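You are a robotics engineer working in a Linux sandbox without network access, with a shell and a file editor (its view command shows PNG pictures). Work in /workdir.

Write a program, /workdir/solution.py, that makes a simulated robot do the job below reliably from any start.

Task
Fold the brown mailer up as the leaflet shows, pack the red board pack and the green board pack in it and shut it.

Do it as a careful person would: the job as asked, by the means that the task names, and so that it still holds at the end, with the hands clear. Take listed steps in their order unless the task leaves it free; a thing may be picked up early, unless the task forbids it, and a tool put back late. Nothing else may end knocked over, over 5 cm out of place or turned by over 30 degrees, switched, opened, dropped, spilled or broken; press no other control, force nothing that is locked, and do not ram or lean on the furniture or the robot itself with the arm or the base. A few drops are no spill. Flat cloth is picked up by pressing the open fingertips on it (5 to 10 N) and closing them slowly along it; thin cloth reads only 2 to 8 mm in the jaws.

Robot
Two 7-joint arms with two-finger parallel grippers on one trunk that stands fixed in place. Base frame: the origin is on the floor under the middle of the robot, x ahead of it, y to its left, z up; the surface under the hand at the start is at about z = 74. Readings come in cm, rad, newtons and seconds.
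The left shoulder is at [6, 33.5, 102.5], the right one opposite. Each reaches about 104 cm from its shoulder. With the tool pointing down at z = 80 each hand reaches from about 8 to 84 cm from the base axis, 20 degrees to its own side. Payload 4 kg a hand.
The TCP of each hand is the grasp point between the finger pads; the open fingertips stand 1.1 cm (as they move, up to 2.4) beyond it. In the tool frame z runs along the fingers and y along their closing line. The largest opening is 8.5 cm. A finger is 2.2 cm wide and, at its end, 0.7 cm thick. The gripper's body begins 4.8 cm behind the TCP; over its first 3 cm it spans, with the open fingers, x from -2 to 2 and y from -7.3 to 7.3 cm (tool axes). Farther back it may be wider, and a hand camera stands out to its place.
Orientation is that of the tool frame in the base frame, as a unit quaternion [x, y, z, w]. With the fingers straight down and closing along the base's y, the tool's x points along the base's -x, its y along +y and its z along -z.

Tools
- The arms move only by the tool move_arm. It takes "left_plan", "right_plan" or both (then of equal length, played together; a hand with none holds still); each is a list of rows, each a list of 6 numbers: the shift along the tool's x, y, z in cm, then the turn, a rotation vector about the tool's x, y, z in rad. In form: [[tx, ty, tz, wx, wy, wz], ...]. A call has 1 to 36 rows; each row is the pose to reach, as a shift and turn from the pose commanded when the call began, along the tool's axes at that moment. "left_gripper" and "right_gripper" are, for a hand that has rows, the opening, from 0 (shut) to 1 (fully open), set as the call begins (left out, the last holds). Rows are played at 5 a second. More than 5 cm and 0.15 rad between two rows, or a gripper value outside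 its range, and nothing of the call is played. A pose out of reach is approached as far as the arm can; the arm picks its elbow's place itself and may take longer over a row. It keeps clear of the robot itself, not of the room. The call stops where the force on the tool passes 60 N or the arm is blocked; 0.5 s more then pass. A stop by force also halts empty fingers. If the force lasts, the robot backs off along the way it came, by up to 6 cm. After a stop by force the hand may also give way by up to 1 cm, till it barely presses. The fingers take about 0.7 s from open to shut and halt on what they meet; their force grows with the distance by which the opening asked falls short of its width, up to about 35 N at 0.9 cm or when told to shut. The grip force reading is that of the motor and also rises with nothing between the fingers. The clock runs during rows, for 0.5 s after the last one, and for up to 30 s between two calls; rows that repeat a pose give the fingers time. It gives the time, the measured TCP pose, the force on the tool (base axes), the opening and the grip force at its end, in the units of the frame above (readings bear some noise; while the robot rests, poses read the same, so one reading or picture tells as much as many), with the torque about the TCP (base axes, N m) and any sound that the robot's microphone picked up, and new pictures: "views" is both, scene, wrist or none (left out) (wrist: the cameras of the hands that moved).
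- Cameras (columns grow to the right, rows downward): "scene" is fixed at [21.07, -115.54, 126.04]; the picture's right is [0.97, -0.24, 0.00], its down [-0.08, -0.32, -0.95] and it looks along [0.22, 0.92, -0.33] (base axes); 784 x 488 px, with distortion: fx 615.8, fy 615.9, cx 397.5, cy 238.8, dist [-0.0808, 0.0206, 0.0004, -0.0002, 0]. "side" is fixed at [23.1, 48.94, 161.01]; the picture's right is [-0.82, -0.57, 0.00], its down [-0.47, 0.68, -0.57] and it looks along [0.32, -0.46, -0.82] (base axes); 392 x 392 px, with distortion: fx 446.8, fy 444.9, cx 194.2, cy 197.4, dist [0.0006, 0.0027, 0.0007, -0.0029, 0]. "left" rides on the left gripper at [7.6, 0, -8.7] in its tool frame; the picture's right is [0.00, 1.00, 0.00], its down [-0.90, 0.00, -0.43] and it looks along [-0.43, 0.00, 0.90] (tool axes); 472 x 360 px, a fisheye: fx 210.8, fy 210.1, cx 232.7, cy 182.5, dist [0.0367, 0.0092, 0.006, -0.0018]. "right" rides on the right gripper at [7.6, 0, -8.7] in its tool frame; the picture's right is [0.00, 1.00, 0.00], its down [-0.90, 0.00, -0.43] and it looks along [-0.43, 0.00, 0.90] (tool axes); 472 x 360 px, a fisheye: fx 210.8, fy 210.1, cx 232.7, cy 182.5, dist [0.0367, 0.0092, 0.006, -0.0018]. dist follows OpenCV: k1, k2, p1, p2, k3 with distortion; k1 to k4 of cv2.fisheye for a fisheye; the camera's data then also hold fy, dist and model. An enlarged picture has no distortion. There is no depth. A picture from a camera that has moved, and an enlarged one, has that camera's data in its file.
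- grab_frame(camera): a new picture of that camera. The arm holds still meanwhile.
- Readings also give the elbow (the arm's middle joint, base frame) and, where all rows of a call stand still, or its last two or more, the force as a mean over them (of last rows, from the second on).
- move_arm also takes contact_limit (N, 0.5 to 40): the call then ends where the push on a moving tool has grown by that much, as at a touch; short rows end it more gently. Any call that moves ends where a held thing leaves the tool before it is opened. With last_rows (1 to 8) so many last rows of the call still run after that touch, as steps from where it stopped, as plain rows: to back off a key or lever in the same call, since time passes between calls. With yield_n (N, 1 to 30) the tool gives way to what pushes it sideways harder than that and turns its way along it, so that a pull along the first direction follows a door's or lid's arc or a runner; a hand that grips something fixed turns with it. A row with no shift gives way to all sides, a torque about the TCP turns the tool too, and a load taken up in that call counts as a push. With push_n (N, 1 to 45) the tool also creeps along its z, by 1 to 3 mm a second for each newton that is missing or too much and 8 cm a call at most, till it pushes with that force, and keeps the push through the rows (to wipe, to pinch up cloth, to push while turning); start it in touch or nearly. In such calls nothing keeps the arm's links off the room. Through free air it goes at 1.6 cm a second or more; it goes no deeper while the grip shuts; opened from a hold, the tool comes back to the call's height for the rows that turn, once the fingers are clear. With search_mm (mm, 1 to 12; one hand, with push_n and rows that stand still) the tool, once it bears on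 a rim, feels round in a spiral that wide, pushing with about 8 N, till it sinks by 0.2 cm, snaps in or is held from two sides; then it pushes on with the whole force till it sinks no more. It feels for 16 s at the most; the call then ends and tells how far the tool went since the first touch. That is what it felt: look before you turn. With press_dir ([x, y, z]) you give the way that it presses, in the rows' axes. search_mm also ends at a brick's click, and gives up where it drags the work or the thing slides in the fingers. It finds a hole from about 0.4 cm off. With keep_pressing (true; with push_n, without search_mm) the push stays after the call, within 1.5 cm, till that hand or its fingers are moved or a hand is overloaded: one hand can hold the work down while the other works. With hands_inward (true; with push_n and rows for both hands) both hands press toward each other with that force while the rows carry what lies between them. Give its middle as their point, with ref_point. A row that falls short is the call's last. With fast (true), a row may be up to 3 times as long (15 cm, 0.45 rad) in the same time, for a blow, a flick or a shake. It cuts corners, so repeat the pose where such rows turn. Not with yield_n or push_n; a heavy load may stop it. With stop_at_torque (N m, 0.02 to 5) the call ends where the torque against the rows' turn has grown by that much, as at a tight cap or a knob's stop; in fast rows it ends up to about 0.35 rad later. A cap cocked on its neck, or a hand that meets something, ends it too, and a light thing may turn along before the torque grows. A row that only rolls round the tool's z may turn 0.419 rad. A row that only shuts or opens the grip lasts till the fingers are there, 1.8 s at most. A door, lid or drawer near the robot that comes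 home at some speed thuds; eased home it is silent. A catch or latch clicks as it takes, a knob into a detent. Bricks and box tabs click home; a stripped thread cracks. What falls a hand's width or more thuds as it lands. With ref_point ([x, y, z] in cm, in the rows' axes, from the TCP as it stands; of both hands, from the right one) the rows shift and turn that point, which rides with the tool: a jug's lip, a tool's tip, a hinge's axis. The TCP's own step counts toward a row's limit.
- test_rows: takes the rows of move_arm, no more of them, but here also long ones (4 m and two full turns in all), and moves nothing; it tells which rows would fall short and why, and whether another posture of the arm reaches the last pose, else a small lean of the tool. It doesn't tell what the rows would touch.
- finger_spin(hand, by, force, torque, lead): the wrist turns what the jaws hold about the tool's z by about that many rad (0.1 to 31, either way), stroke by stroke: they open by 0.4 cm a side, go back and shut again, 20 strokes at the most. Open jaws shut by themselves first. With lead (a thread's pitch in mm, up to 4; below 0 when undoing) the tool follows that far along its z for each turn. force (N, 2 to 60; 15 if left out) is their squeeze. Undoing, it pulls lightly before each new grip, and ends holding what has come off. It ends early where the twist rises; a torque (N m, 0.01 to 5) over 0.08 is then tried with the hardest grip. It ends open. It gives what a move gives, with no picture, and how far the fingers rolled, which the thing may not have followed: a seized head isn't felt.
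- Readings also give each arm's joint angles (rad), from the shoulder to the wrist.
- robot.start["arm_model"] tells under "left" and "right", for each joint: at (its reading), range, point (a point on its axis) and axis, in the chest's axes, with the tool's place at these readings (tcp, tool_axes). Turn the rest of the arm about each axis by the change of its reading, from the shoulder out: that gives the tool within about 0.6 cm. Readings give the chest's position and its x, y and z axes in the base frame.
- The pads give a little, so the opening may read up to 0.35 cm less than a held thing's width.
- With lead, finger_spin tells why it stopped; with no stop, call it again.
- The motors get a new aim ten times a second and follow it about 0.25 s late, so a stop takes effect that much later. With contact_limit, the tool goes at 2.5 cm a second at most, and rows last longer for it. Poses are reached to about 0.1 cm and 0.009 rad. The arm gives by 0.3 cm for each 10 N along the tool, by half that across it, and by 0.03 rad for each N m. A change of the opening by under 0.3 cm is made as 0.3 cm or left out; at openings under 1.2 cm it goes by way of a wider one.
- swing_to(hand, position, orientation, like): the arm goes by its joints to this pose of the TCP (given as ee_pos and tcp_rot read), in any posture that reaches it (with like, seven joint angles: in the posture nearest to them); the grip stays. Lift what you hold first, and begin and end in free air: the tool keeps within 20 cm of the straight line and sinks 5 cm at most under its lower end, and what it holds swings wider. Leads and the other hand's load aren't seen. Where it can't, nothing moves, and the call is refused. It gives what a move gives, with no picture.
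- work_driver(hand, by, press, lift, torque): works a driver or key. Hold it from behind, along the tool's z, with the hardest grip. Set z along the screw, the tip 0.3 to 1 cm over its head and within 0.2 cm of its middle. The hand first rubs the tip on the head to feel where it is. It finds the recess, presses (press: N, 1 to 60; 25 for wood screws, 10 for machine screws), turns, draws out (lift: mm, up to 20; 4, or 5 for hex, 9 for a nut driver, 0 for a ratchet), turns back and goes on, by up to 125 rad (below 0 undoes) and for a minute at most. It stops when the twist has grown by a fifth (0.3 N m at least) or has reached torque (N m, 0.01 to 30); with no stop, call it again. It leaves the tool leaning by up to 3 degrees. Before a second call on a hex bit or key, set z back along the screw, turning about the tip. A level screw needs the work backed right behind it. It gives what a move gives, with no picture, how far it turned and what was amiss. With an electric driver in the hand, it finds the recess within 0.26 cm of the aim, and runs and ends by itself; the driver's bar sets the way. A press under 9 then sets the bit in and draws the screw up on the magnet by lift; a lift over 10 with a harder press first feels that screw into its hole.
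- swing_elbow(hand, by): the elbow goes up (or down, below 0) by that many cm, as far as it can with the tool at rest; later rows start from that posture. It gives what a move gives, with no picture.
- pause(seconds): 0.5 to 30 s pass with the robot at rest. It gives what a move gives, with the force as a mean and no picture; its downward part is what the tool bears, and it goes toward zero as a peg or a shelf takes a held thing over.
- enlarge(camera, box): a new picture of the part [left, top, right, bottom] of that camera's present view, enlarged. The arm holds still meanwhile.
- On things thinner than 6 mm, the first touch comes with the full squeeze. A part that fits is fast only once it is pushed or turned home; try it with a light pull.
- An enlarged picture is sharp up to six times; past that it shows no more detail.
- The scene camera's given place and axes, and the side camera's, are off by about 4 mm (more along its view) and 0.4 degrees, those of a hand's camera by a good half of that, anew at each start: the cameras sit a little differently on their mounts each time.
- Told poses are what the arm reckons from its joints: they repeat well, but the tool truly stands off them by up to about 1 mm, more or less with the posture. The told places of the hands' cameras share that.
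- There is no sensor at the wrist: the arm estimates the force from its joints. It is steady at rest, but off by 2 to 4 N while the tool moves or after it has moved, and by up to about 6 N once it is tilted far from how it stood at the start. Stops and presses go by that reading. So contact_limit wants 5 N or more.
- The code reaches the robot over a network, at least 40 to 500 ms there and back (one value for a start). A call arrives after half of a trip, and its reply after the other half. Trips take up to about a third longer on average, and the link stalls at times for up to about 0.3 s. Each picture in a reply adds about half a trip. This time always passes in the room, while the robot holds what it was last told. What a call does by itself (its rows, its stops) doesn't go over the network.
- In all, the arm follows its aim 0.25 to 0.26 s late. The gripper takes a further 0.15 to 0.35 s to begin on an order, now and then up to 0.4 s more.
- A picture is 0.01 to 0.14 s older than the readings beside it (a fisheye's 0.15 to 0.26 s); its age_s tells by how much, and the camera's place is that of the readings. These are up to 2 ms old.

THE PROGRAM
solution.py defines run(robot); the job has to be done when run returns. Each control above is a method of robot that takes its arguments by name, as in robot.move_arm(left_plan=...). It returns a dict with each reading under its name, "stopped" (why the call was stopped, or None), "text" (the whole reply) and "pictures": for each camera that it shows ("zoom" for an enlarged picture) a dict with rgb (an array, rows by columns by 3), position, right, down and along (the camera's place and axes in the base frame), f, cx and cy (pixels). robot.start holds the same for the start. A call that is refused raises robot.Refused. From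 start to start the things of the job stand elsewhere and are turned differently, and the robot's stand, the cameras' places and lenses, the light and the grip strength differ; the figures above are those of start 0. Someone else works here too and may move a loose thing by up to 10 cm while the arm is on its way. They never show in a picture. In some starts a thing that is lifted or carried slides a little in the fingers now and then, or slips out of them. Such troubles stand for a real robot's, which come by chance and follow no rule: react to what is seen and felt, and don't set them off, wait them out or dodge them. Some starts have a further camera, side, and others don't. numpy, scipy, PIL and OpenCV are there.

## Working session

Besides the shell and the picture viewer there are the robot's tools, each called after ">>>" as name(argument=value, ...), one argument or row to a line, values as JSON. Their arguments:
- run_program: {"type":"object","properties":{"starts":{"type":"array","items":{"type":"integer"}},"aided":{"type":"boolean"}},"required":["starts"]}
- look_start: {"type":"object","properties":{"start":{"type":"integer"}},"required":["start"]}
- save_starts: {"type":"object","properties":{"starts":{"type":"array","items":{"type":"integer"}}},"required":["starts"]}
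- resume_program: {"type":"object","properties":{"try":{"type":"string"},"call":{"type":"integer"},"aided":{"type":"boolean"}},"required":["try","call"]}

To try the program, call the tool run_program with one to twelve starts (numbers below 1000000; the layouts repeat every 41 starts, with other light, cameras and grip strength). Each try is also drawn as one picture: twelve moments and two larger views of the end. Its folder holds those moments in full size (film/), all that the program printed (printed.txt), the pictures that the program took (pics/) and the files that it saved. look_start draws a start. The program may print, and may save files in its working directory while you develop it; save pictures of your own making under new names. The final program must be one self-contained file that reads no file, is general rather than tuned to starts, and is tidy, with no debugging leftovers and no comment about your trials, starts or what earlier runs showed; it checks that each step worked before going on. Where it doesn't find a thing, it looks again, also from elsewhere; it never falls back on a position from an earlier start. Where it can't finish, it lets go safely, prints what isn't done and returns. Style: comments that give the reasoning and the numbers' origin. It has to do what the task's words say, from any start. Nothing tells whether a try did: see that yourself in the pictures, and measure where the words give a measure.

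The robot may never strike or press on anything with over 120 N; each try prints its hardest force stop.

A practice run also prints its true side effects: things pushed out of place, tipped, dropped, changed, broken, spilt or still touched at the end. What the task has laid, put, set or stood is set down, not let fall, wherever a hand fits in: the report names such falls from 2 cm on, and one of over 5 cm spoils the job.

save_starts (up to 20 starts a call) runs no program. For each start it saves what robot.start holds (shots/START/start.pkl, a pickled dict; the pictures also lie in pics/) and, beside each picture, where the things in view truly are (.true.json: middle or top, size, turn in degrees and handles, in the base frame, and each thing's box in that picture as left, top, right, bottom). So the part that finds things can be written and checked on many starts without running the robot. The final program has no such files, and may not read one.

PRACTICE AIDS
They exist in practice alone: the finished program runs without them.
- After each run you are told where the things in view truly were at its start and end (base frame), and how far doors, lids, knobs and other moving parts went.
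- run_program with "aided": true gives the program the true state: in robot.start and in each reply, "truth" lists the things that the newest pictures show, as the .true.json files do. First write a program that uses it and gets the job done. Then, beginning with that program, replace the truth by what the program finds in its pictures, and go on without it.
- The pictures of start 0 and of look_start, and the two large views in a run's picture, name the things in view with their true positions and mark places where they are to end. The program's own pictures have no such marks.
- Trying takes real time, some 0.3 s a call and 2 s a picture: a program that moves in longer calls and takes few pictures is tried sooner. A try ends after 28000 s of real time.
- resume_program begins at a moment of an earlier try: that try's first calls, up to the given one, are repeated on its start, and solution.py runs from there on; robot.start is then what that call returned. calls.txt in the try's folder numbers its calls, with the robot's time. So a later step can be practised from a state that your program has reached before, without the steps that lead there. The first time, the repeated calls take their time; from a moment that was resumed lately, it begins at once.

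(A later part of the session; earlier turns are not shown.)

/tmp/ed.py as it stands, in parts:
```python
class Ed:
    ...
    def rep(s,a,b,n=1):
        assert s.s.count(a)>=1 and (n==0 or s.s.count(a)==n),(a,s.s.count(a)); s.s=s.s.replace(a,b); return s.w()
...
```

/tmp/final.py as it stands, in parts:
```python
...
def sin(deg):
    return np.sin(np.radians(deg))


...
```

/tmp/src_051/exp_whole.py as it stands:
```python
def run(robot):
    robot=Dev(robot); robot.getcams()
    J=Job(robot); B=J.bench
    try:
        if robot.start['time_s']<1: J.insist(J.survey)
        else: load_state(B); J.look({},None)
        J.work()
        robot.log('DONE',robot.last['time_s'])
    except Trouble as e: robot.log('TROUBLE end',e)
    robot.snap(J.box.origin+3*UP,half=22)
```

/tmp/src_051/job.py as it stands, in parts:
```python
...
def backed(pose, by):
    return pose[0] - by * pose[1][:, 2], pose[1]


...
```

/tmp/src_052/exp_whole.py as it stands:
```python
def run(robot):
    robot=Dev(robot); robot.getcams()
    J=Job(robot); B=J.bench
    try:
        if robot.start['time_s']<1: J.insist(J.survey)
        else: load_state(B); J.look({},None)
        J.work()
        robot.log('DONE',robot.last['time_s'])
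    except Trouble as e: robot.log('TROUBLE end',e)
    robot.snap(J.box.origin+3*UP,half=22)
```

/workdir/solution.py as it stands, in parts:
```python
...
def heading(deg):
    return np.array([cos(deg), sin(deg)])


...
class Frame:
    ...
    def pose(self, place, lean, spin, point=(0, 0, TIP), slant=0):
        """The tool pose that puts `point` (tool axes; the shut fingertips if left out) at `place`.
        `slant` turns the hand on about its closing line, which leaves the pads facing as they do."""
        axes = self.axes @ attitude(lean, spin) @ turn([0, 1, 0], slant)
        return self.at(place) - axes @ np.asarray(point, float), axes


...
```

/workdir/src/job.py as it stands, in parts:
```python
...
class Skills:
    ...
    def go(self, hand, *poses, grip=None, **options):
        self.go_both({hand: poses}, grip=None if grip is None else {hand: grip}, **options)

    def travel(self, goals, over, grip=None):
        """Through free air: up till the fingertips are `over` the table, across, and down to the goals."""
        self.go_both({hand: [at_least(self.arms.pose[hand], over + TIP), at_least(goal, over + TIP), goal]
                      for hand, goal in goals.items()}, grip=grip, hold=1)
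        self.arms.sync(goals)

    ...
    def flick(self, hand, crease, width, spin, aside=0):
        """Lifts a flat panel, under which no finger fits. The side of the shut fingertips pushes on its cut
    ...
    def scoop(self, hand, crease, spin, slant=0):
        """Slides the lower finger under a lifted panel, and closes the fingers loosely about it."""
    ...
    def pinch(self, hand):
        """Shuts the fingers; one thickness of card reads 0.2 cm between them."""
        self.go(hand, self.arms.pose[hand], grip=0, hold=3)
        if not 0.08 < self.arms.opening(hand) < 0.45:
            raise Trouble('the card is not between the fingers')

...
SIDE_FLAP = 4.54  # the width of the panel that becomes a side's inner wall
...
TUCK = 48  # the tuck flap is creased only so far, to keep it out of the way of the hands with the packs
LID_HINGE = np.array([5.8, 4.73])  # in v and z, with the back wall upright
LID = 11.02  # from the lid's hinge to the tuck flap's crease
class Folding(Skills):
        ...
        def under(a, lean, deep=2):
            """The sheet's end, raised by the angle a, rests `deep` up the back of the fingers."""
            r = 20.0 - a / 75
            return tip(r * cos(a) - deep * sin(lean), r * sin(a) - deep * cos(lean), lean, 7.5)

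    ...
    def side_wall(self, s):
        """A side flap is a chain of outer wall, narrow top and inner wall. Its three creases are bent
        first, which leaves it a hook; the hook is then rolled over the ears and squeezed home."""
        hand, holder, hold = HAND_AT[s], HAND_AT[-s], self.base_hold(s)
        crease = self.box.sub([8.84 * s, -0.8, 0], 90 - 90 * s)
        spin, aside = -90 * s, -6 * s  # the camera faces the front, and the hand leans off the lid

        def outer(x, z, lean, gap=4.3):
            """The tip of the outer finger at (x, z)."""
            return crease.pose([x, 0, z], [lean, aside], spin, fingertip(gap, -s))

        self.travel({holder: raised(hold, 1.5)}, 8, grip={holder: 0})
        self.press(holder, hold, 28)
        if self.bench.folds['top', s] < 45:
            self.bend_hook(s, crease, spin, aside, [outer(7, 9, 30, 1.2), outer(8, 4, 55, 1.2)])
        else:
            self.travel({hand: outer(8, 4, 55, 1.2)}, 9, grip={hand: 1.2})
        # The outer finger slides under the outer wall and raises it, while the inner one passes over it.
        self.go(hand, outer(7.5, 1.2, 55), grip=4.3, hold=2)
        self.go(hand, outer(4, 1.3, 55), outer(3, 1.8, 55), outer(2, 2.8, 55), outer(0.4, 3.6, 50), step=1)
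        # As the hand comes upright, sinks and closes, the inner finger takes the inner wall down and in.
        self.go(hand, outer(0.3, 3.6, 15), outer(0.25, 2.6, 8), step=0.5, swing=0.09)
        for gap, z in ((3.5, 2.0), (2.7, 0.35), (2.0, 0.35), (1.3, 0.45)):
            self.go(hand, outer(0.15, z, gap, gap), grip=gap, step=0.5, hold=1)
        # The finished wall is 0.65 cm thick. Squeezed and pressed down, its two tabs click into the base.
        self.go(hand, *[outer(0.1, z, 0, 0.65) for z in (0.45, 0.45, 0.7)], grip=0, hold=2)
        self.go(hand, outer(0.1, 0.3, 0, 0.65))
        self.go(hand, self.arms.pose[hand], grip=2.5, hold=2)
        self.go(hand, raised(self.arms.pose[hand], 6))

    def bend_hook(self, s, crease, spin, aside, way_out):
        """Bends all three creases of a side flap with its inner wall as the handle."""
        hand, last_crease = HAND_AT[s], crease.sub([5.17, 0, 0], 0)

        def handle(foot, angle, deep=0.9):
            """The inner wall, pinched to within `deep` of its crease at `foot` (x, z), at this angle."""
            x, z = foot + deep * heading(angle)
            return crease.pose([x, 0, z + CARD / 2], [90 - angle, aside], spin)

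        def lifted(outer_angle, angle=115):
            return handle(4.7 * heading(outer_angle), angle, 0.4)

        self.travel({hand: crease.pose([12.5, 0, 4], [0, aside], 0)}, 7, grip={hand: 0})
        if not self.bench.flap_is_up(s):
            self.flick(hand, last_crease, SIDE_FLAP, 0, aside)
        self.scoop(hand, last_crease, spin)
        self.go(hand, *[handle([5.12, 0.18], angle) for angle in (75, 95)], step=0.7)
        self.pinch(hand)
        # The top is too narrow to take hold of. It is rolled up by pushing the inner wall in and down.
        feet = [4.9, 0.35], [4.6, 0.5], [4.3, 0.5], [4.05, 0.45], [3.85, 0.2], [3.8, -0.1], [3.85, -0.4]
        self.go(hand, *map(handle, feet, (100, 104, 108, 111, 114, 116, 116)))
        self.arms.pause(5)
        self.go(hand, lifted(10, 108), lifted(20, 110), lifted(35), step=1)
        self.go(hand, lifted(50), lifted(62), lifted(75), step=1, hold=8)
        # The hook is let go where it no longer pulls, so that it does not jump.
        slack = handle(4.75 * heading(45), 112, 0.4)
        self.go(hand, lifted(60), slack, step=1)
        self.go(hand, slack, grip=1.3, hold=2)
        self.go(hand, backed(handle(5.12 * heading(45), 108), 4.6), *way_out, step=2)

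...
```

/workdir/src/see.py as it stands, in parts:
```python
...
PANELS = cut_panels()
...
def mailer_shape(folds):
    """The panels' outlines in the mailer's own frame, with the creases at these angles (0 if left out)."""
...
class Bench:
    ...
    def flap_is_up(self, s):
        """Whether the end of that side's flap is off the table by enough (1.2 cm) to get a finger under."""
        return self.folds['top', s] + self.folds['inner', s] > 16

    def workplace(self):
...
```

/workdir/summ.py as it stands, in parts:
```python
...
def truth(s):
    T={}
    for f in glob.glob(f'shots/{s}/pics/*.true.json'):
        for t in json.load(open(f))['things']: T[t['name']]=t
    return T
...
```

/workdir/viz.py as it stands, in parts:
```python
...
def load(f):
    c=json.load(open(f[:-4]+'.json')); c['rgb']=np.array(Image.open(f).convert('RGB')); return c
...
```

```bash
cd /workdir && cat src/base.py; cat src/inj.py; ./lg 59_52 x side1 | head -80
```

```text
"""Folds the brown mailer as its leaflet shows, packs the two board packs in it and shuts it.

The flat blank is first turned to where both hands can work on it, with its lid toward the robot. Then
come the leaflet's steps: front and back wall, the four ears, the right and the left double wall, the
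lid's wings and its tuck flap. The packs go in, and the lid is shut. After every step the hand cameras
measure the mailer's place and its creases anew, and a step that has not taken is done again.

Units are cm, degrees and newtons. The mailer's own frame stands on the table under the middle of its
base, with u toward its right side and v toward the lid; s = 1 names that side and s = -1 the other.
With the lid toward the robot, the mailer's right side lies under the robot's left hand.
"""
import itertools
import re
from collections import Counter, namedtuple
from functools import partial

import cv2
import numpy as np
from scipy import ndimage
from scipy.spatial.distance import cdist
from scipy.spatial.transform import Rotation as Rot

HANDS = ('left', 'right')
OTHER = {'left': 'right', 'right': 'left'}
SIDE = {'left': 1, 'right': -1}
HAND_AT = {1: 'left', -1: 'right'}
# Each arm reaches inward by about 30 degrees, so the middle of its last joint's range lies at this spin.
MID_SPIN = {'left': -30, 'right': 30}
FULL_OPEN = 8.5
TIP = 2.4  # the shut fingertips stand this far beyond the TCP
HALF_FINGER = 1.1  # half a finger's width
MAX_ROWS = 36
TABLE = 74.0
UP = np.array([0.0, 0.0, 1.0])


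class Trouble(Exception):
    """A step cannot go on as planned."""


# ------------------------------------------------------------------------------------------------ geometry

def unit(v):
    v = np.asarray(v, float)
    return v / np.linalg.norm(v)


def sin(deg):
    return np.sin(np.radians(deg))


def cos(deg):
    return np.cos(np.radians(deg))


def wrap(deg, middle=0.0):
    return (deg - middle + 180) % 360 - 180 + middle


def bearing(v):
    return np.degrees(np.arctan2(v[1], v[0]))


def heading(deg):
    return np.array([cos(deg), sin(deg)])


def turn(axis, deg):
    return Rot.from_rotvec(unit(axis) * np.radians(deg)).as_matrix()


def attitude(lean, spin):
    """Tool axes. From fingers-down with the camera toward the bearing `spin`, the hand's body is leant
    along the level vector `lean`, whose length is the angle."""
    tilt = Rot.from_rotvec(np.radians([-lean[1], lean[0], 0])).as_matrix()
    return tilt @ turn(UP, spin) @ np.diag([1.0, -1.0, -1.0])


def lean_and_spin(axes, hand):
    """The inverse of attitude, with the spin counted within the range of that hand's last joint."""
    back = -axes[:, 2]
    lean = heading(bearing(back)) * np.degrees(np.arccos(np.clip(back[2], -1, 1)))
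    camera = Rot.from_rotvec(np.radians([lean[1], -lean[0], 0])).apply(axes[:, 0])
    return np.append(lean, wrap(bearing(camera), MID_SPIN[hand]))


def between(hand, start, end, t):
    """The pose (TCP, tool axes) at the share t of the way. The hand spins the way round that its last
    joint allows, which need not be the shorter one."""
    a = (1 - t) * lean_and_spin(start[1], hand) + t * lean_and_spin(end[1], hand)
    return (1 - t) * start[0] + t * end[0], attitude(a[:2], a[2])


def raised(pose, by):
    return pose[0] + by * UP, pose[1]


def at_least(pose, height):
    """The pose, raised if its TCP is less than this high over the table."""
    return raised(pose, max(0, TABLE + height - pose[0][2]))


def backed(pose, by):
    """The pose drawn back along the fingers."""
    return pose[0] - by * pose[1][:, 2], pose[1]


def tip_length(opening):
    """How far the fingertips stand beyond the TCP: they swing on links, from 1.1 cm open to 2.4 cm shut."""
    return np.sqrt(5.75**2 - (opening / 2 - 0.55)**2) - 3.3


def fingertip(opening, which, x=0):
    """The inner edge of the tip of the finger on the tool's +y or -y side, in tool axes."""
    return [x, opening / 2 * which, tip_length(opening)]


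class Frame:
    """A level frame: its origin and the bearing of its first axis."""

    def __init__(self, origin, yaw):
        self.origin, self.yaw, self.axes = np.array(origin, float), yaw, turn(UP, yaw)

    def at(self, local):
        return self.origin + np.asarray(local, float) @ self.axes.T

    def local(self, point):
        return (np.asarray(point, float) - self.origin) @ self.axes

    def sub(self, origin, yaw):
        return Frame(self.at(origin), self.yaw + yaw)

    def pose(self, place, lean, spin, point=(0, 0, TIP), slant=0):
        """The tool pose that puts `point` (tool axes; the shut fingertips if left out) at `place`.
        `slant` turns the hand on about its closing line, which leaves the pads facing as they do."""
        axes = self.axes @ attitude(lean, spin) @ turn([0, 1, 0], slant)
        return self.at(place) - axes @ np.asarray(point, float), axes


TABLETOP = Frame([0, 0, TABLE], 0)


# ------------------------------------------------------------------------------------------------ the arms

UPPER_ARM, FOREARM, WRIST = 42.1, 31.4, 31  # from the arm's model; the last is from the wrist to the TCP
SPAN = (24.5, 71.5)  # shoulder to wrist, a little inside what the elbow's range allows
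# Balls (x, y, z, radius) round the fingers, the gripper's body, the wrist and the camera, in tool axes.
HAND_BALLS = np.array([[0, 0.4, 1, 1.2], [0, -0.4, 1, 1.2], [0, 3, -5, 3], [0, -3, -5, 3],
                       [0, 0, -10, 4.8], [0, 0, -16, 4.8], [0, 0, -23, 5], [0, 0, -31, 6.5],
                       [7.6, 0, -8.7, 2.6], [6, 0, -17, 4.5], [-4.8, 0, -10, 2.8]])


def shoulder(hand):
    return np.array([6, 33.5 * SIDE[hand], 102.5])


def ease(hand, pose):
    """How far the pose lies within the arm's range, in cm; 10 degrees of the last joint count as one."""
    arm = backed(pose, WRIST)[0] - shoulder(hand)
    spin = lean_and_spin(pose[1], hand)[2]
    twist = max(abs(spin - bearing(arm)), abs(spin - MID_SPIN[hand]))
    return min(SPAN[1] - np.linalg.norm(arm), np.linalg.norm(arm) - SPAN[0], (170 - twist) / 10)


def arm_shape(hand, pose, opening=0):
    """Balls round the hand and the forearm, with the elbow up. The first four are the fingers'."""
    balls = HAND_BALLS.copy()
    balls[:4, 1] += opening * np.array([0.5, -0.5, 0.15, -0.15])
    wrist = backed(pose, WRIST)[0]
    span = np.linalg.norm(wrist - shoulder(hand))
    along = (wrist - shoulder(hand)) / span
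    a = min((UPPER_ARM**2 - FOREARM**2 + span**2) / (2 * span), UPPER_ARM)
    elbow = shoulder(hand) + a * along + np.sqrt(UPPER_ARM**2 - a * a) * unit(UP - along * along[2])
    forearm = [np.append(wrist + t * (elbow - wrist), 5.5 + t) for t in (0.25, 0.5, 0.75, 1)]
    return np.vstack([np.column_stack([pose[0] + balls[:, :3] @ pose[1].T, balls[:, 3]]), forearm])


def swept(hand, *poses):
    """Balls round all that the arm passes on its way through the poses."""
    return np.vstack([arm_shape(hand, between(hand, a, b, t)) for a, b in zip(poses, poses[1:])
                      for t in np.linspace(0, 1, int(np.linalg.norm(b[0] - a[0]) / 4) + 4)])


def clearance(a, b):
    """The gap between two sets of balls."""
    return (cdist(a[:, :3], b[:, :3]) - a[:, 3:] - b[:, 3]).min()


def room(balls, tops):
    """How far the balls stay from things that reach from the table up to these points."""
    level = cdist(balls[:, :2], tops[:, :2])
    return (np.hypot(level, np.maximum(balls[:, 2:3] - tops[:, 2], 0)) - balls[:, 3:]).min()


class Arms:
    """Moves the hands through poses given in the base frame, and keeps what was last commanded and read."""

    def __init__(self, robot):
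        self.robot = robot
        self.last = robot.start
        self.pose, self.grip = {}, {}
        self.holder = None  # the hand that steadies the mailer
        self.clicks = 0
        self.sync()

    def measured(self, hand):
        return (np.array(self.last[hand + '_ee_pos'], float),
                Rot.from_quat(self.last[hand + '_tcp_rot']).as_matrix())

    def force(self, hand):
        return np.array(self.last[hand + '_wrist_force'], float)

    def opening(self, hand):
        return self.last[hand + '_opening']

    def joints(self, hand):
        return np.degrees(self.last[hand + '_joint angles'])

    def sync(self, hands=HANDS):
        """Takes the measured poses for the commanded ones, which holds in free air and after a stop."""
        for hand in hands:
            self.pose[hand] = self.measured(hand)

    def pause(self, seconds):
        self.robot.pause(seconds=seconds)

    def pose_at(self, hand, joints):
        """The tool's pose at these joint angles, by the robot's model of its arm."""
        model = self.robot.start['arm_model'][hand]
        p, axes = np.array(model['tcp']), np.array(model['tool_axes']).T
        chain = list(zip(model['point'], model['axis'], joints - np.degrees(model['at'])))
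        for point, axis, change in reversed(chain):
            p, axes = point + turn(axis, change) @ (p - point), turn(axis, change) @ axes
        chest = np.array(self.robot.start['chest axes']).T
        return self.robot.start['chest position'] + chest @ p, chest @ axes

    def swing(self, hand, joints):
        """Takes the arm to these joint angles. Returns whether the robot found a way there."""
        p, axes = self.pose_at(hand, joints)
        try:
            self.last = self.robot.swing_to(hand=hand, position=p.tolist(), like=np.radians(joints).tolist(),
                                            orientation=Rot.from_matrix(axes).as_quat().tolist())
        except self.robot.Refused:
            return False
        self.sync([hand])
        return True

    def rows(self, paths, step, swing):
        """The hands' paths cut into equally many rows, of at most `step` cm and `swing` rad each."""
        rows = {h: [] for h in paths}
        now = {h: self.pose[h] for h in paths}
        for i in range(max(map(len, paths.values()))):
            goal = {h: path[min(i, len(path) - 1)] for h, path in paths.items()}
            n = 1
            for h in paths:
                # Lean and spin together do not turn the tool at an even rate, so the fastest stretch counts.
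                axes = [[between(h, now[h], goal[h], t + d)[1] for d in (0, 0.05)] for t in (0, 0.5, 0.95)]
                rate = max(Rot.from_matrix(a.T @ b).magnitude() / 0.05 for a, b in axes)
                n = max(n, int(np.ceil(max(np.linalg.norm(goal[h][0] - now[h][0]) / step, rate / swing))))
            for h in paths:
                rows[h] += [between(h, now[h], goal[h], k / n) for k in range(1, n + 1)]
            now = goal
        return rows

    def plan(self, hand, rows):
        """The poses as move_arm takes them: shifts and turns from the pose now commanded."""
        p0, r0 = self.pose[hand]
        return [np.append(r0.T @ (p - p0), Rot.from_matrix(r0.T @ r).as_rotvec()).tolist() for p, r in rows]

    def reached(self, paths):
        """How many of the poses, one after the other, the robot says that it can reach."""
        long_rows = partial(self.rows, step=100, swing=1.2)
        plans = {h + '_plan': self.plan(h, rows[:MAX_ROWS]) for h, rows in long_rows(paths).items()}
        short = re.findall(r'short: row (\d+)', self.robot.test_rows(**plans)['text'])
        good = min([MAX_ROWS] + [int(row) - 1 for row in short])
        parts = ({h: path[:k + 1] for h, path in paths.items()} for k in range(max(map(len, paths.values()))))
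        return sum(max(map(len, long_rows(part).values())) <= good for part in parts)

    def move(self, paths, step=4.5, swing=0.14, grip=None, hold=0, carrying=False, **options):
        """Takes the hands through their lists of poses, in step, and holds the last for `hold` more rows.
        `grip` gives openings in cm. Returns why the move ended early, or None."""
        rows = {h: r + r[-1:] * hold for h, r in self.rows(paths, step, swing).items()}
        total, i = len(next(iter(rows.values()))), 0
        while i < total:
            # A call's turns count from its beginning; it ends well before they would wrap round at pi.
            plans = {h: self.plan(h, rows[h][i:i + MAX_ROWS]) for h in rows}
            n = min([MAX_ROWS, total - i] + [k for plan in plans.values() for k, row in enumerate(plan)
                                             if np.linalg.norm(row[3:]) > 2.0])
            args = {h + '_plan': plan[:n] for h, plan in plans.items()}
            if grip:
                self.grip.update(grip)
                args.update({h + '_gripper': float(np.clip(g / FULL_OPEN, 0, 1)) for h, g in grip.items()})
            self.last = self.robot.move_arm(**args, **options)
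            self.clicks += self.last['text'].count('click')
            why = self.last['stopped']
            if why and 'left the tool' in why and not carrying:
                # Card that is only guided is meant to slide out of the fingers. The stop has eased the
                # other hand's push as well, so both hands take up their poses again from that row on.
                for h in HANDS:
                    rows.setdefault(h, [self.pose[h]] * total)
                self.sync()
                i = min(i + int(re.search(r'row (\d+)', why).group(1)) - 1, total - 1)
                grip = dict(self.grip)
            elif why or 'as far as the arm can' in self.last['text']:
                self.sync(HANDS if why else rows)
                return why or 'a pose is out of reach'
            else:
                grip = None
                i += n
                self.pose.update({h: rows[h][i - 1] for h in rows})
        return None

HIGH=[]; DROPS=[]
@_wrap(Arms,'move')
def _(old,self,paths,**k):
    (hand,path),*_=paths.items()
    if HIGH and k.get('contact_limit'): HIGH.clear(); self.robot.log('INJ high'); return 'contact'
    if k.get('carrying') and len(path)==4 and self.robot.tag.startswith('pack') and DROPS and path[0][0][2]<79:
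        u=DROPS.pop(0)
        if u is None: return old(self,paths,**k)
        if u=='cut': old(self,{hand:path[:2]},**k); self.robot.log('INJ cut'); return 'cut short'
        if u=='high': HIGH.append(1); return old(self,paths,**k)
        t=(14-u)/np.linalg.norm(path[2][0]-path[1][0]); at=between(hand,path[1],path[2],t)
        old(self,{hand:[path[0],path[1],at]},**k); g=self.grip[hand]
        old(self,{hand:[at]},grip={hand:5.6},hold=4); old(self,{hand:[at]},grip={hand:g},hold=2)
        self.robot.log('INJ drop',u,self.opening(hand),[(t['centre'],t['yaw'],t['tilt']) for n,t in self.robot.truth.items() if 'pack' in n])
        return 'left the tool'
    return old(self,paths,**k)

ABORT={}; RNG=[]; CALLS=dict(front=16,back=11,ears=13,side=27,wing=20,shut=10,turn=27); CHANCE=0; AT={}
@_wrap(Job,'attempt')
def _(old,self,step):
    r=self.arms.robot
    if not RNG: RNG.append(np.random.default_rng(int(abs(sum(r.start['left_ee_pos'])*100))))
    tag=next((v for k,v in TAGS.items() if step.what.startswith(k)),step.what[:4]); ABORT.clear()
    if not self.tries[step.what] and tag[:4] in CALLS and RNG[0].random()<CHANCE: ABORT[tag]=r.n,r.n+int(RNG[0].integers(4,CALLS[tag[:4]])),RNG[0].random()
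    if AT.get(tag): k=AT[tag].pop(0); ABORT[tag]=r.n,r.n+int(k),k%1
    return old(self,step)
@_wrap(Arms,'move')
def _(old,self,paths,**k):
    r=self.robot
    if r.tag in ABORT and r.n>=ABORT[r.tag][1]:
        n0,n,f=ABORT.pop(r.tag); rows=self.rows(paths,k.get('step',4.5),k.get('swing',.14)); k['hold']=0
        old(self,{h:p[:max(1,round(len(p)*f))] for h,p in rows.items()},**k); r.log('INJ',r.tag,round(n-n0+f,2)); return 'injected'
    return old(self,paths,**k)
TROUBLE 142 back injected
TROUBLE 181 ears-1 injected
TROUBLE 226 ears1 injected
239 SIDE1 R:[51.1,-5.1,78.3]o0.0 
240 R:[51.2,-5.1,76.8]f[-3,-2,5] 
241 L:[49.9,26.0,96.5] R:[51.2,-5.1,76.7]f[-9,-6,28] 
243 L:[52.2,20.4,80.4]f[0,1,1]o0.0 R:[51.2,-5.0,76.7] 
244 L:[51.8,19.8,81.0]o4.0 [50.5,-1.0] y89 
245 L:[51.8,17.8,77.3] 
246 L:[51.7,15.4,77.2] [50.6,-1.0] y89 
247 L:[51.7,14.7,77.1]o1.21 R:[51.3,-5.0,76.7] ro6 rt6 ri39 
248 L:[51.9,12.7,77.5] ro10 rt13 ri64 
249 L:o0.2 ri73 
250 L:[51.8,11.0,77.4]f[-6,14,17] F86 rfe105 ro8 rt130 ri-22 
251 paus L:[51.9,11.0,77.3] R:[51.3,-5.1,76.7] [50.6,-1.0] y88 rt133 ri-25 
252 L:[51.9,10.5,79.3]f[3,2,0] rfe90 ro32 rt82 ri0 
INJ side1 13.97
TROUBLE 252 side1 injected
254 L:[51.8,10.5,79.3]o0.99 ro16 rt88 ri7 
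255 L:[52.3,8.3,83.8]f[1,-1,0] ro13 rt78 ri5 
256 L:[52.3,8.4,88.8] 
257 R:[51.3,-5.0,76.9]f[-1,0,2]o0.77 
258 R:[51.7,-7.0,79.8]f[-1,0,-1] 
259 R:[51.7,-6.9,84.8] 
265 SIDE1 R:[51.4,-5.2,78.2]o0.0 
266 R:[51.3,-5.0,76.8]f[-1,1,6] 
267 R:[51.3,-5.0,76.7]f[-7,-3,28] [50.7,-1.0] y88 
269 L:[52.4,20.3,80.4]o0.0 [50.7,-1.0] y89 
270 L:[52.0,19.7,81.0]f[1,0,3]o4.0 R:[51.4,-5.0,76.7] 
271 L:[52.0,17.8,77.3] 
272 L:[51.9,15.4,77.2] rt91 ri7 
273 L:[51.8,14.7,77.2]o1.17 ro10 rt84 ri5 
274 L:[52.0,12.7,77.5] ro5 rt126 ri13 
275 L:[52.1,12.6,77.5]o0.0 rt114 ri15 
TROUBLE 275 side1 the card is not between the fingers
277 L:o0.79 rt123 
278 L:[52.6,12.2,82.5]f[1,0,-1] ro14 rt85 ri6 
279 L:[52.6,12.1,87.5] rt78 
280 L:[52.6,12.2,87.4] R:[51.4,-5.0,76.9]f[-2,2,2]o0.77 
281 L:[52.6,12.1,87.4] R:[51.9,-7.0,79.9]f[0,0,-1] 
282 L:[52.6,12.2,87.4] R:[51.9,-7.0,85.0] 
288 SIDE1 R:[51.5,-5.1,78.3]o0.0 
289 R:[51.4,-5.0,76.8]f[-2,-1,5] 
290 L:[49.9,26.0,96.4] R:f[-9,-5,28] 
292 L:[52.2,20.3,80.3]f[2,0,2]o0.0 R:[51.5,-5.0,76.8] 
293 L:[52.1,19.8,81.0]o4.0 [50.8,-1.0] y89 
294 L:[52.0,17.8,77.3] 
295 L:[51.9,15.4,77.3]f[-1,-1,2] R:[51.5,-5.0,76.7] [50.8,-0.9] y89 rt88 ri8 
296 L:[51.9,14.7,77.3]o1.17 ro10 rt85 ri5 
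297 L:[52.1,12.8,77.6] ro5 rt123 ri14 
298 L:[52.1,12.7,77.6]o0.0 rt112 
TROUBLE 298 side1 the card is not between the fingers
300 L:o0.79 rt121 ri16 
301 L:[52.6,12.3,82.6] ro14 rt84 ri6 
302 L:[52.6,12.2,87.6] 
303 L:[52.6,12.2,87.5] R:[51.5,-5.0,76.9]f[-1,1,2]o0.77 
304 R:[52.0,-7.0,79.9] 
305 R:[52.0,-7.0,84.9] rt78 
311 SIDE1 R:[51.5,-5.0,78.3]o0.0 
312 R:[51.5,-5.0,76.8]f[-2,0,6] 
313 L:[49.9,26.0,96.5] R:[51.6,-5.0,76.7]f[-8,-4,26] 
315 L:[52.2,20.5,80.4]o0.0 
316 L:[52.0,19.8,81.0]o4.0 
317 L:[52.0,17.9,77.3] 
318 L:[52.0,15.4,77.3] R:[51.6,-5.0,76.8] [50.9,-0.9] y89 rt89 
319 L:[51.9,14.8,77.2]o1.17 ro10 rt85 
320 L:[52.3,12.8,77.6]f[0,3,2] ro7 rt125 ri13 
321 L:[52.2,12.7,77.6]f[-1,-1,2]o0.0 ro4 rt114 ri15 
TROUBLE 321 side1 the card is not between the fingers
323 L:[52.2,12.8,77.6]o0.79 rt122 
324 L:[52.7,12.2,82.5] ro14 rt85 ri6 
325 L:[52.6,12.2,87.4] rt78 
326 L:[52.7,12.3,87.4] R:[51.6,-5.0,76.9]f[0,1,2]o0.77 
327 R:[52.1,-6.9,79.9]f[-1,1,-1] 
328 L:f[0,0,-1] R:[52.1,-6.9,84.9] 
334 SIDE1 R:[51.6,-5.1,78.2]o0.0 
335 R:[51.6,-5.0,76.8]f[-1,-1,5] 
336 R:[51.7,-5.0,76.8]f[-7,-6,27] 
338 L:[52.3,20.4,80.4]o0.0 
339 L:[52.0,19.9,81.0]f[0,1,3]o4.0 
```

```bash
cd /workdir && grep -n "SEEN" runs/059_start52/printed.txt | cut -c1-400 | tail -8; ls runs/059_start52 | head -40; cat src/dev.py; cat src/exp_whole.py; cat lg | head -60
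```

```text
calls.txt
film
film.png
log.txt
pics
printed.txt
solution.py
state032.pkl
state061.pkl
state095.pkl
state118.pkl
state136.pkl
state155.pkl
state176.pkl
state193.pkl
state213.pkl
state238.pkl
state264.pkl
state287.pkl
state310.pkl
state333.pkl
state356.pkl
truth.jsonl

import json as _json
SHORT={'front wall':'F','back wall':'B','lid':'L','tuck flap':'T','left back ear':'lbe','left front ear':'lfe','right back ear':'rbe','right front ear':'rfe',
 'left outer wall':'lo','left wall top':'lt','left inner wall':'li','right outer wall':'ro','right wall top':'rt','right inner wall':'ri','left lid wing':'lw','right lid wing':'rw'}
class Dev:
    """Wraps the robot and logs each call."""
    def __init__(s,robot):
        s._r=robot; s.start=robot.start; s.Refused=robot.Refused; s.n=0; s.f=open('log.txt','w'); s.tag=''; s.truth={}
        s.last=robot.start; s.note(robot.start,'start')
    def log(s,*a):
        print(*a,file=s.f); s.f.flush()
    def note(s,r,name):
        T={t['name']:t for t in r.get('truth',[])}; s.truth.update(T)
        line=f"{s.n} {name[:4]} {s.tag} "
        if 'left_ee_pos' in r:
            s.last=r
            for h in HANDS: line+=f"{h[0].upper()}{np.round(r[h+'_ee_pos'],1).tolist()} f{np.round(r[h+'_wrist_force']).astype(int).tolist()} o{r[h+'_opening']} "
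            if 'brown mailer' in T: m=T['brown mailer']; line+=f"| {m['centre']} y{m['yaw']:.0f} t{m['tilt']} "
            line+=' '.join(f"{v}{T['brown mailer '+k]['now']:.0f}" for k,v in SHORT.items() if 'brown mailer '+k in T)
            ex=[l for l in r['text'].split('\n') if not l.startswith(('time_s','left_','right_','chest','left joints allow','right joints allow'))]
            s.log(line.replace(', ',','),*ex)
        with open('truth.jsonl','a') as f: f.write(_json.dumps({'n':s.n,'tag':s.tag,'truth':r.get('truth',[]),'r':{k:v for k,v in r.items() if k.startswith(('left_','right_','time'))}})+'\n')
    def __getattr__(s,name):
        fn=getattr(s._r,name)
        def call(**kw):
            r=fn(**kw); s.n+=1; s.note(r,name); return r
        return call
    def snap(s,P,cam='scene',half=16):
        c=s.cams[cam]; px,_=project(c,np.array([P],float)); x,y=px[0]
        w=c['f']*half/np.linalg.norm(np.array(P)-c['position']); H,W=c['rgb'].shape[:2]; h=w*H/W
        x=np.clip(x,w,W-w); y=np.clip(y,h,H-h)
        return s.enlarge(camera=cam,box=[int(x-w),int(y-h),int(x+w),int(y+h)])
    def expect(s,side=0,**kw):
        L={v:k for k,v in SHORT.items()}
        for k,(a,b) in kw.items():
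            k={0:'',1:'r',-1:'l'}[side]+k; t=s.truth.get('brown mailer '+L[k])
            if t and not a<=t['now']<=b: raise Trouble(f"expected {k} in {a,b}: {t['now']}")
    def check(s,B):
        save_state(B)
        if not s.truth: return s.log('SEEN',f'q{QUAL[0]:.2f}',B.box.origin[:2].round(2),round(B.box.yaw,1),' '.join(f'{nm(k)}{v:.0f}' for k,v in B.folds.items() if abs(v)>4))
        T=Bench(s); set_truth(T)
        s.log('SEEN',s.n,f'q{QUAL[0]:.2f}',(B.box.origin-T.box.origin)[:2].round(2).tolist(),round(wrap(B.box.yaw-T.box.yaw),1),' '.join(f'{nm(k)}{B.folds[k]:.0f}/{v:.0f}' for k,v in T.folds.items() if abs(v-B.folds[k])>(16 if k in EARS else 5)),
              *[f'{c}{d:.1f}' for c in T.packs if (d:=np.linalg.norm(B.packs[c].origin-T.packs[c].origin))>0.5])
    def getcams(s):
        s.cams={}
        for c in ('scene','side'):
            if c in s.start.get('pictures',{}): s.cams[c]=s.start['pictures'][c]
            else:
                try: s.cams[c]=s.grab_frame(camera=c)['pictures'][c]
                except s.Refused: pass

def true_frame(robot):
    T={t['name'][13:]:t for t in robot.last['truth'] if t['name'].startswith('brown mailer')}
    a=[];b=[]
    if '' in T: a.append((0,0)); b.append(T['']['centre'][:2])
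    if 'inside' in T: a.append((0,0.4)); b.append(T['inside']['top'][:2])
    for k,p in (('front wall',(0,-5.6)),('back wall',(0,5.62)),('left outer wall',(-8.84,0)),('right outer wall',(8.84,0))):
        if k in T: a.append(p); b.append(T[k]['pivot'][:2])
    for k,p in (('left wall top',(-13.53,0)),('right wall top',(13.53,0)),('left inner wall',(-14.01,0)),('right inner wall',(14.01,0)),('lid',(0,10.3))):
        if k in T and abs(T[k]['pivot'][2]-74.1)<0.15: a.append(p); b.append(T[k]['pivot'][:2])
    a=np.array(a,float);b=np.array(b,float); ca=a.mean(0);cb=b.mean(0)
    za=(a-ca)@[1,1j]; zb=(b-cb)@[1,1j]; w=(zb*za.conj()).sum()
    if '' in T: w+=30*np.exp(1j*np.radians(T['']['yaw']))
    w/=abs(w); c=cb@[1,1j]-w*(ca@[1,1j])
    return Frame([c.real,c.imag,74],np.degrees(np.angle(w)))

TRUE_NAMES={'front':'front wall','back':'back wall','lid':'lid','tuck':'tuck flap'}
for _s,_n in ((1,'right'),(-1,'left')):
    for _k,_v in (('back ear','back ear'),('front ear','front ear'),('outer','outer wall'),('top','wall top'),('inner','inner wall'),('wing','lid wing')): TRUE_NAMES[_k,_s]=_n+' '+_v
def set_truth(B):
    robot=B.robot; B.box=true_frame(robot)
    for k,n in TRUE_NAMES.items():
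        if 'brown mailer '+n in robot.truth: B.folds[k]=robot.truth['brown mailer '+n]['now']
    for c in PACKS:
        t=robot.truth.get(c+' board pack')
        if t: B.packs[c]=Frame([*t['centre'][:2],74],t['yaw'])
def save_state(B):
    import pickle
    d={k:v for k,v in B.__dict__.items() if k not in('robot','doubted')}; d['box']=(B.box.origin,B.box.yaw); d['packs']={c:(p.origin,p.yaw) for c,p in B.packs.items()}
    pickle.dump(d,open(f'state{B.robot.n:03d}.pkl','wb'))
def load_state(B):
    import pickle,base64,zlib
    d=pickle.loads(zlib.decompress(base64.b64decode(STATE))); B.__dict__.update(d)
    B.box=Frame(*d['box']); B.packs={c:Frame(*p) for c,p in d['packs'].items()}
def nm(k): return k if isinstance(k,str) else k[0].replace(' ','')+('+' if k[1]>0 else '-')+':'

QUAL=[0]
def _wrap(cls,name):
    def deco(f):
        old=getattr(cls,name); setattr(cls,name,lambda self,*a,**k:f(old,self,*a,**k))
    return deco
_mm=match_mailer
def match_mailer(*a):
    r=_mm(*a); QUAL[0]=max(QUAL[0],r[0]); return r
TAGS={'raising the front':'front','raising the back':'back','folding in the right':'ears1','folding in the left':'ears-1','locking the right':'side1','locking the left':'side-1','folding the right':'wing1','folding the left':'wing-1','packing the red':'packr','packing the green':'packg','moving':'park'}
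@_wrap(Job,'attempt')
def _(old,self,step):
    self.arms.robot.tag=next((v for k,v in TAGS.items() if step.what.startswith(k)),step.what[:4]); return old(self,step)
@_wrap(Job,'look')
def _(old,self,step):
    r=self.arms.robot; r.tag='look'; QUAL[0]=0
    try: return old(self,step)
    finally: r.check(self.bench)
@_wrap(Job,'trouble_with')
def _(old,self,act):
    r=self.arms.robot
    def act2():
        try: act()
        except self.failures as e:
            r.log('TROUBLE',r.n,r.tag,e); self.box and r.snap(self.box.origin+3*UP,half=22); raise
    return old(self,act2)
@_wrap(Bench,'find_pack')
def _(old,self,views,colour,*a,**k):
    f=old(self,views,colour,*a,**k); p=self.packs.get(colour)
    self.robot.log('pack',colour,f,p and p.origin.round(1).tolist(),p and round(p.yaw),round(self.rolls[colour]),MQ[:]); MQ.clear(); return f
MQ=[]; _mp=match_pack
def match_pack(*a):
    r=_mp(*a); MQ.append(round(float(r[0]),2)); return r
def run(robot):
    robot=Dev(robot); robot.getcams()
    J=Job(robot)
    if robot.start['time_s']>1:
        load_state(J.bench); J.survey=lambda:J.look(Step('',None))
        for s in (1,-1): J.clicks[f'locking the {SIDE_NAME[s]} wall']=2*(J.bench.folds['outer',s]>80)
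    J.work()
    robot.log('DONE',robot.last['time_s'],J.bench.folds['lid']>85)
    robot.snap(J.box.origin+3*UP,half=22)
#!/usr/bin/env python3
# lg [run|-] [x] [from] : log with only the changed crease angles
import sys,glob,re,os
os.chdir('/workdir'); a=sys.argv[1:]
d=sorted(glob.glob('runs/*'))[-1] if not a or a[0]=='-' else sorted(glob.glob('runs/*_start'+a[0][1:]))[-1] if a[0][0]=='s' else glob.glob('runs/%03d_start%s'%(int(a[0].split('_')[0]),(a[0]+'_*').split('_')[1]))[0]
pos='x' in a[1:]; tags=[x for x in a[1:] if x!='x']; st={}
for l in open(d+'/log.txt'):
    l=l.rstrip(); m=re.match(r'(\d+) (\w+) (\S*) L(\S+) f(\S+) o(\S+) R(\S+) f(\S+) o(\S+) ?(.*)',l)
    if not m:
        if not tags or 'TROUBLE' in l or any(t in st.get('tag','') for t in tags): print(l)
        continue
    n,name,tag,lp,lf,lo,rp,rf,ro,rest=m.groups(); out=[n]
    if name!='move': out.append(name)
    if tag!=st.get('tag'): out.append(tag.upper()); st['tag']=tag
    for h,p,f,o in (('L',lp,lf,lo),('R',rp,rf,ro)):
        t=''; F=eval(f)
        if pos and p!=st.get(h+'p'): t+=p; st[h+'p']=p
        if max(abs(x-y) for x,y in zip(F,st.get(h+'f',[0,0,0])))>2: t+='f'+f; st[h+'f']=F
        if abs(float(o)-st.get(h+'o',-1))>0.06: t+='o'+o; st[h+'o']=float(o)
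        if t: out.append(h+':'+t)
    m=re.match(r'\| (\S+ y\S+ t\S+) ?(.*)',rest)
    if m:
        if m[1]!=st.get('box'): out.append(m[1].replace(',74.1]',']').replace(' t0','')); st['box']=m[1]
        rest=m[2]
    ws=rest.split()
    while ws and (m:=re.fullmatch(r'([A-Za-z]+)(-?\d+)',ws[0])):
        ws.pop(0)
        if abs(int(m[2])-st.get(m[1],0))>1: out.append(m[0]); st[m[1]]=int(m[2])
    t=re.sub(r'; the commanded pose.*','',' '.join(ws)).replace('the force on the tool changed by as much as was asked','CONTACT')
    if (not tags or any(x in tag for x in tags)) and (len(out)>1 or t) and name!='grab': print(*out,t)
```

```bash
cd /workdir && grep -n "SEEN" runs/059_start52/log.txt | cut -c1-300 | tail -7; grep -h "SEEN" runs/059_start{59,91,94}/log.txt | grep -E "top|inner|outer" | cut -c1-200 | head -30; grep -h -E "INJ|TROUBLE" runs/059_start{59,91,94}/log.txt | grep -i side; ./lg 59_59 x side-1 | head -50
```

```text
206:SEEN 213 q0.96 [-0.02, 0.05] 0.1 backear+:8/-10
232:SEEN 238 q0.98 [-0.04, 0.03] 0.2 
259:SEEN 264 q0.99 [0.05, -0.01] -0.0 front81/87 outer+:21/13 top+:-0/78 inner+:83/5
282:SEEN 287 q0.98 [0.04, 0.02] -0.1 front81/87 outer+:21/14 top+:-0/78 inner+:84/5
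305:SEEN 310 q0.98 [0.03, -0.01] 0.1 front80/87 outer+:20/14 top+:-0/78 inner+:84/5
328:SEEN 333 q0.98 [0.02, -0.02] -0.1 front81/87 outer+:21/14 top+:-0/78 inner+:84/5
351:SEEN 356 q0.97 [-0.01, -0.0] -0.0 front81/87 outer+:21/14 top+:-0/78 inner+:84/5
SEEN 408 q0.98 [0.09, -0.03] -0.1 tuck43/49 wing+:93/84 outer-:94/89
SEEN 232 q0.97 [-0.01, 0.01] -0.0 front81/87 outer+:12/0 inner+:0/26
SEEN 316 q0.97 [-0.07, 0.12] 0.0 front82/87 top+:90/84 inner+:90/95
SEEN 341 q0.96 [-0.1, 0.12] 0.2 front81/87 top+:90/84
SEEN 376 q0.97 [-0.1, 0.06] 0.2 top+:90/84
SEEN 401 q0.98 [-0.13, 0.05] 0.2 top+:90/84
SEEN 452 q0.99 [-0.13, 0.08] 0.0 outer-:95/89
SEEN 254 q0.98 [-0.07, -0.02] 0.1 front82/88 top+:34/2 inner+:1/37
SEEN 347 q0.97 [-0.12, 0.03] 0.1 outer-:95/90
SEEN 395 q0.98 [-0.14, 0.02] 0.1 outer-:95/89 wing-:92/86
SEEN 412 q0.98 [-0.09, 0.02] 0.1 wing+:92/86 outer-:95/89 wing-:92/86
SEEN 429 q0.98 [-0.13, 0.02] 0.2 wing+:92/86 outer-:95/89 wing-:92/86
SEEN 447 q0.98 [-0.08, 0.06] 0.2 tuck91/49 wing+:94/86 outer-:95/89 wing-:93/86
INJ side1 8.87
TROUBLE 197 side1 injected
INJ side1 4.93
TROUBLE 220 side1 injected
TROUBLE 270 side1 a flap does not come off the table
INJ side-1 12.86
TROUBLE 329 side-1 injected
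INJ side1 16.56
TROUBLE 242 side1 injected
TROUBLE 117 back injected
TROUBLE 142 ears-1 injected
TROUBLE 197 side1 injected
244 SIDE-1 L:[48.2,2.9,78.2]o0.0 
245 L:[48.1,2.8,76.8]f[-2,-2,7] 
246 L:[48.1,2.9,76.8]f[-7,2,28] 
248 L:[48.2,2.8,76.8] R:[47.6,-22.5,80.4]o0.0 
249 R:[47.6,-21.6,77.0]f[-3,2,4] 
250 R:[47.6,-21.6,76.4]f[-3,2,8] 
251 R:[47.6,-20.8,76.4]f[-3,-7,4] 
252 R:[47.7,-20.5,78.0] lt10 li11 
253 R:[47.7,-18.6,79.5]f[-2,0,2] lo3 lt13 li45 
254 R:[47.5,-21.6,79.0]f[-2,3,1] lo-0 lt0 li19 
255 R:[47.4,-22.0,81.0]o4.0 
256 R:[47.4,-20.0,77.3] 
257 R:[47.5,-17.6,77.3] [47.3,-1.2] y88 lo2 lt2 li22 
258 R:[47.5,-17.0,77.1]f[-1,0,1]o1.2 lo7 lt8 li35 
259 R:[47.8,-15.0,77.6]f[-4,1,2] lo11 lt14 li62 
260 R:[47.8,-15.0,77.5]o0.21 lo9 li72 
261 L:[48.3,2.8,76.8] R:[47.8,-13.3,77.4]f[-8,-13,21] F91 lfe103 lt129 li-21 
262 paus L:[48.3,2.8,76.7] R:[47.9,-13.2,77.3] lt134 li-26 
263 R:[47.9,-12.8,79.2]f[-1,1,1] lfe89 lo31 lt84 li-0 
264 R:[48.0,-10.2,81.2]f[2,-2,4] lbe88 lo71 lt63 li-19 
265 R:[47.9,-12.4,80.0]f[0,1,2] lbe86 lo42 lt79 li-8 
266 R:o1.29 lo36 lt77 li-4 
267 L:f[-4,2,27] R:[47.7,-19.7,80.0] 
268 R:[47.8,-18.2,78.2]o4.28 
269 R:[48.0,-10.8,80.7] lbe89 lo84 li5 
270 L:[48.3,2.8,76.8] R:[48.0,-8.5,79.1] [47.4,-1.2] y88 lo88 lt97 li19 
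271 R:[48.0,-8.6,78.4]o3.52 lt101 li30 
272 L:[48.4,2.8,76.8] R:[48.0,-8.9,76.8]o2.76 lo90 li50 
273 L:[48.3,2.8,76.8]f[0,-1,3] R:[48.0,-9.3,76.8]o1.91 lt95 li68 stopped in row 2 (right hand): the held thing left the tool
274 L:[48.4,2.8,76.8]f[-6,2,29] R:f[-4,1,1] 
275 R:[48.0,-9.5,77.0]f[-3,5,2]o1.56 lt85 li83 
276 R:[48.0,-9.9,77.0]f[-4,1,-1]o0.64 lt77 li104 
277 R:f[-4,0,6] 
278 R:[48.1,-9.8,77.0]f[-2,4,2]o2.53 B89 lt90 li89 heard: click, click
279 R:[48.0,-9.8,82.7] 
TROUBLE 294 wing1 injected
TROUBLE 328 wing-1 injected
TROUBLE 414 shut injected
```

```bash
cd /workdir && cat > /tmp/h.py <<'E'
import glob,pickle,json,numpy as np,sys
sys.path.insert(0,'/workdir')
s_=lambda a:np.sin(np.radians(a))
def H(o,t,i): return 4.69*s_(o)+.48*s_(o+t)+4.59*s_(o+t+i)
out=[]
for d in sorted(glob.glob('runs/0[3-5]*_start*')):
    try: L=[json.loads(l) for l in open(d+'/truth.jsonl')]
    except Exception: continue
    T={};hist={}
    for l in L:
        T.update({t['name']:t for t in l['truth']}); hist[l['n']]=dict(T)
    for f in sorted(glob.glob(d+'/state*.pkl')):
        n=int(f[-7:-4]); T=hist.get(n)
        if not T: continue
        try: st=pickle.load(open(f,'rb'))
        except Exception: continue
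        F=st['folds']
        for s,nm in((1,'right'),(-1,'left')):
            try: tr=[T[f'brown mailer {nm} {k}']['now'] for k in('outer wall','wall top','inner wall')]; se=[F[k,s] for k in('outer','top','inner')]
            except KeyError: continue
            if tr[0]<60: out.append((H(*tr),H(*se),se[1]+se[2],f,np.round(se),np.round(tr)))
print(len(out))
flat=[o for o in out if o[0]<.5]; up=[o for o in out if o[0]>=.5]
for o in sorted(flat,key=lambda o:-o[1])[:6]: print(o)
print()
for o in sorted(up,key=lambda o:o[1])[:6]: print(o)
print()
for o in sorted(up,key=lambda o:o[2])[:6]: print(o)
E
python3 /tmp/h.py
```

```text
553
(np.float64(0.18701695164335647), np.float64(0.3508688107494471), np.float64(1.277424533693912), 'runs/051_start16/state079.pkl', array([1., 1., 1.]), array([1., 0., 0.]))
(np.float64(0.0), np.float64(0.32810562343812083), np.float64(1.8221278498078752), 'runs/047_start16/state092.pkl', array([1., 1., 1.]), array([-0.,  0.,  0.]))
(np.float64(0.19586337745712828), np.float64(0.3192720610914681), np.float64(1.0858016371877663), 'runs/051_start12/state106.pkl', array([1., 1., 1.]), array([1., 0., 0.]))
(np.float64(0.0), np.float64(0.31374427658280624), np.float64(1.059026037038284), 'runs/047_start16/state061.pkl', array([1., 1., 0.]), array([-0.,  0.,  0.]))
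(np.float64(0.0), np.float64(0.31104811148251865), np.float64(1.070742570030519), 'runs/047_start16/state044.pkl', array([1., 1., 1.]), array([-0.,  0.,  0.]))
(np.float64(0.19586337745712828), np.float64(0.30377868271677744), np.float64(1.0259718897494219), 'runs/051_start12/state090.pkl', array([1., 1., 0.]), array([1., 0., 0.]))

(np.float64(2.7102095573602445), np.float64(0.0), 0.0, 'runs/040_start12/state066.pkl', array([-0.,  0.,  0.]), array([ 1.,  3., 31.]))
(np.float64(2.6752850850261547), np.float64(0.0), 0.0, 'runs/040_start18/state064.pkl', array([-0.,  0.,  0.]), array([ 1.,  1., 32.]))
(np.float64(1.4429008855696959), np.float64(1.371417000750636), np.float64(16.75566388619172), 'runs/041_start6/state049.pkl', array([ 0.,  0., 17.]), array([ 0.,  0., 18.]))
(np.float64(1.4429008855696959), np.float64(1.41494669527181), np.float64(16.84871131650907), 'runs/041_start6/state067.pkl', array([ 0.,  0., 17.]), array([ 0.,  0., 18.]))
(np.float64(1.6324542200924304), np.float64(1.4788817896174367), np.float64(17.866365915508652), 'runs/042_start6/state050.pkl', array([ 0.,  0., 18.]), array([ 0.,  0., 20.]))
(np.float64(1.6324542200924304), np.float64(1.482021867686635), np.float64(17.541355559736882), 'runs/042_start6/state068.pkl', array([ 1.,  0., 17.]), array([ 0.,  0., 20.]))

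(np.float64(2.7102095573602445), np.float64(0.0), 0.0, 'runs/040_start12/state066.pkl', array([-0.,  0.,  0.]), array([ 1.,  3., 31.]))
(np.float64(2.6752850850261547), np.float64(0.0), 0.0, 'runs/040_start18/state064.pkl', array([-0.,  0.,  0.]), array([ 1.,  1., 32.]))
(np.float64(2.1278032898387016), np.float64(1.9887003612679086), np.float64(0.13292909377371348), 'runs/059_start91/state232.pkl', array([12.,  0.,  0.]), array([ 0.,  1., 26.]))
(np.float64(1.4429008855696959), np.float64(1.371417000750636), np.float64(16.75566388619172), 'runs/041_start6/state049.pkl', array([ 0.,  0., 17.]), array([ 0.,  0., 18.]))
(np.float64(1.4429008855696959), np.float64(1.41494669527181), np.float64(16.84871131650907), 'runs/041_start6/state067.pkl', array([ 0.,  0., 17.]), array([ 0.,  0., 18.]))
(np.float64(1.6324542200924304), np.float64(1.482021867686635), np.float64(17.541355559736882), 'runs/042_start6/state068.pkl', array([ 1.,  0., 17.]), array([ 0.,  0., 20.]))
```

```bash
cd /workdir && cat > /tmp/e.py <<'E'
from ed import Ed
Ed('see.py').rep('''        """Whether the end of that side's flap is off the table by enough (1.2 cm) to get a finger under."""
        return self.folds['top', s] + self.folds['inner', s] > 16
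''','''        """Whether the end of that side's flap is off the table by enough to get a finger under."""
        return dict(zip(PANELS, mailer_shape(self.folds)))['inner', s][:, 2].max() > 1.3

    def flap_angle(self, s):
        """The slope of that side's inner wall. The creases on both sides of the narrow top look alike, so
        only the sum is sure."""
        return sum(self.folds[crease, s] for crease in ('outer', 'top', 'inner'))
''')
e=Ed('job.py')
e.rep('''        if self.bench.folds['top', s] < 45:
''','''        if self.bench.flap_angle(s) < STANDING or self.bench.folds['outer', s] < 28:
''')
e.rep('''        self.travel({hand: crease.pose([12.5, 0, 4], [0, aside], 0)}, 7, grip={hand: 0})
        if not self.bench.flap_is_up(s):
            self.flick(hand, last_crease, SIDE_FLAP, 0, aside)
        self.scoop(hand, last_crease, spin)
        self.go(hand, *[handle([5.12, 0.18], angle) for angle in (75, 95)], step=0.7)
        self.pinch(hand)
''','''        if self.bench.flap_angle(s) < STANDING:
            self.travel({hand: crease.pose([12.5, 0, 4], [0, aside], 0)}, 7, grip={hand: 0})
            if not self.bench.flap_is_up(s):
                self.flick(hand, last_crease, SIDE_FLAP, 0, aside)
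            self.scoop(hand, last_crease, spin)
            self.go(hand, *[handle([5.12, 0.18], angle) for angle in (75, 95)], step=0.7)
        else:
            astride = handle(4.7 * heading(self.bench.folds['outer', s]), min(self.bench.flap_angle(s), 110))
            self.travel({hand: backed(astride, 5)}, 9, grip={hand: 4})
            self.go(hand, astride, step=1.5)
        self.pinch(hand)
''')
e.rep('''LID_HINGE = np.array''','''STANDING = 70  # an inner wall that is left this steep is gripped from above
LID_HINGE = np.array''')
E
PYTHONPATH=. python3 /tmp/e.py && cat ed.py && ./st runs/059_start52/state264.pkl && ./inj '' && grep -n STANDING solution.py
```

```text
class Ed:
    def __init__(s,f): s.f='/workdir/src/'+f; s.s=open(s.f).read()
    def swap(s,name,new,until):
        a=s.s.index(name); b=s.s.index(until,a+5) if until else len(s.s); s.s=s.s[:a]+new+s.s[b:]; return s.w()
    def rep(s,a,b,n=1):
        assert s.s.count(a)>=1 and (n==0 or s.s.count(a)==n),(a,s.s.count(a)); s.s=s.s.replace(a,b); return s.w()
    def add(s,t): s.s+=t; return s.w()
    def w(s): open(s.f,'w').write(s.s); return s
1053:STANDING = 70  # an inner wall that is left this steep is gripped from above
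1162:        if self.bench.flap_angle(s) < STANDING or self.bench.folds['outer', s] < 28:
1191:        if self.bench.flap_angle(s) < STANDING:
```

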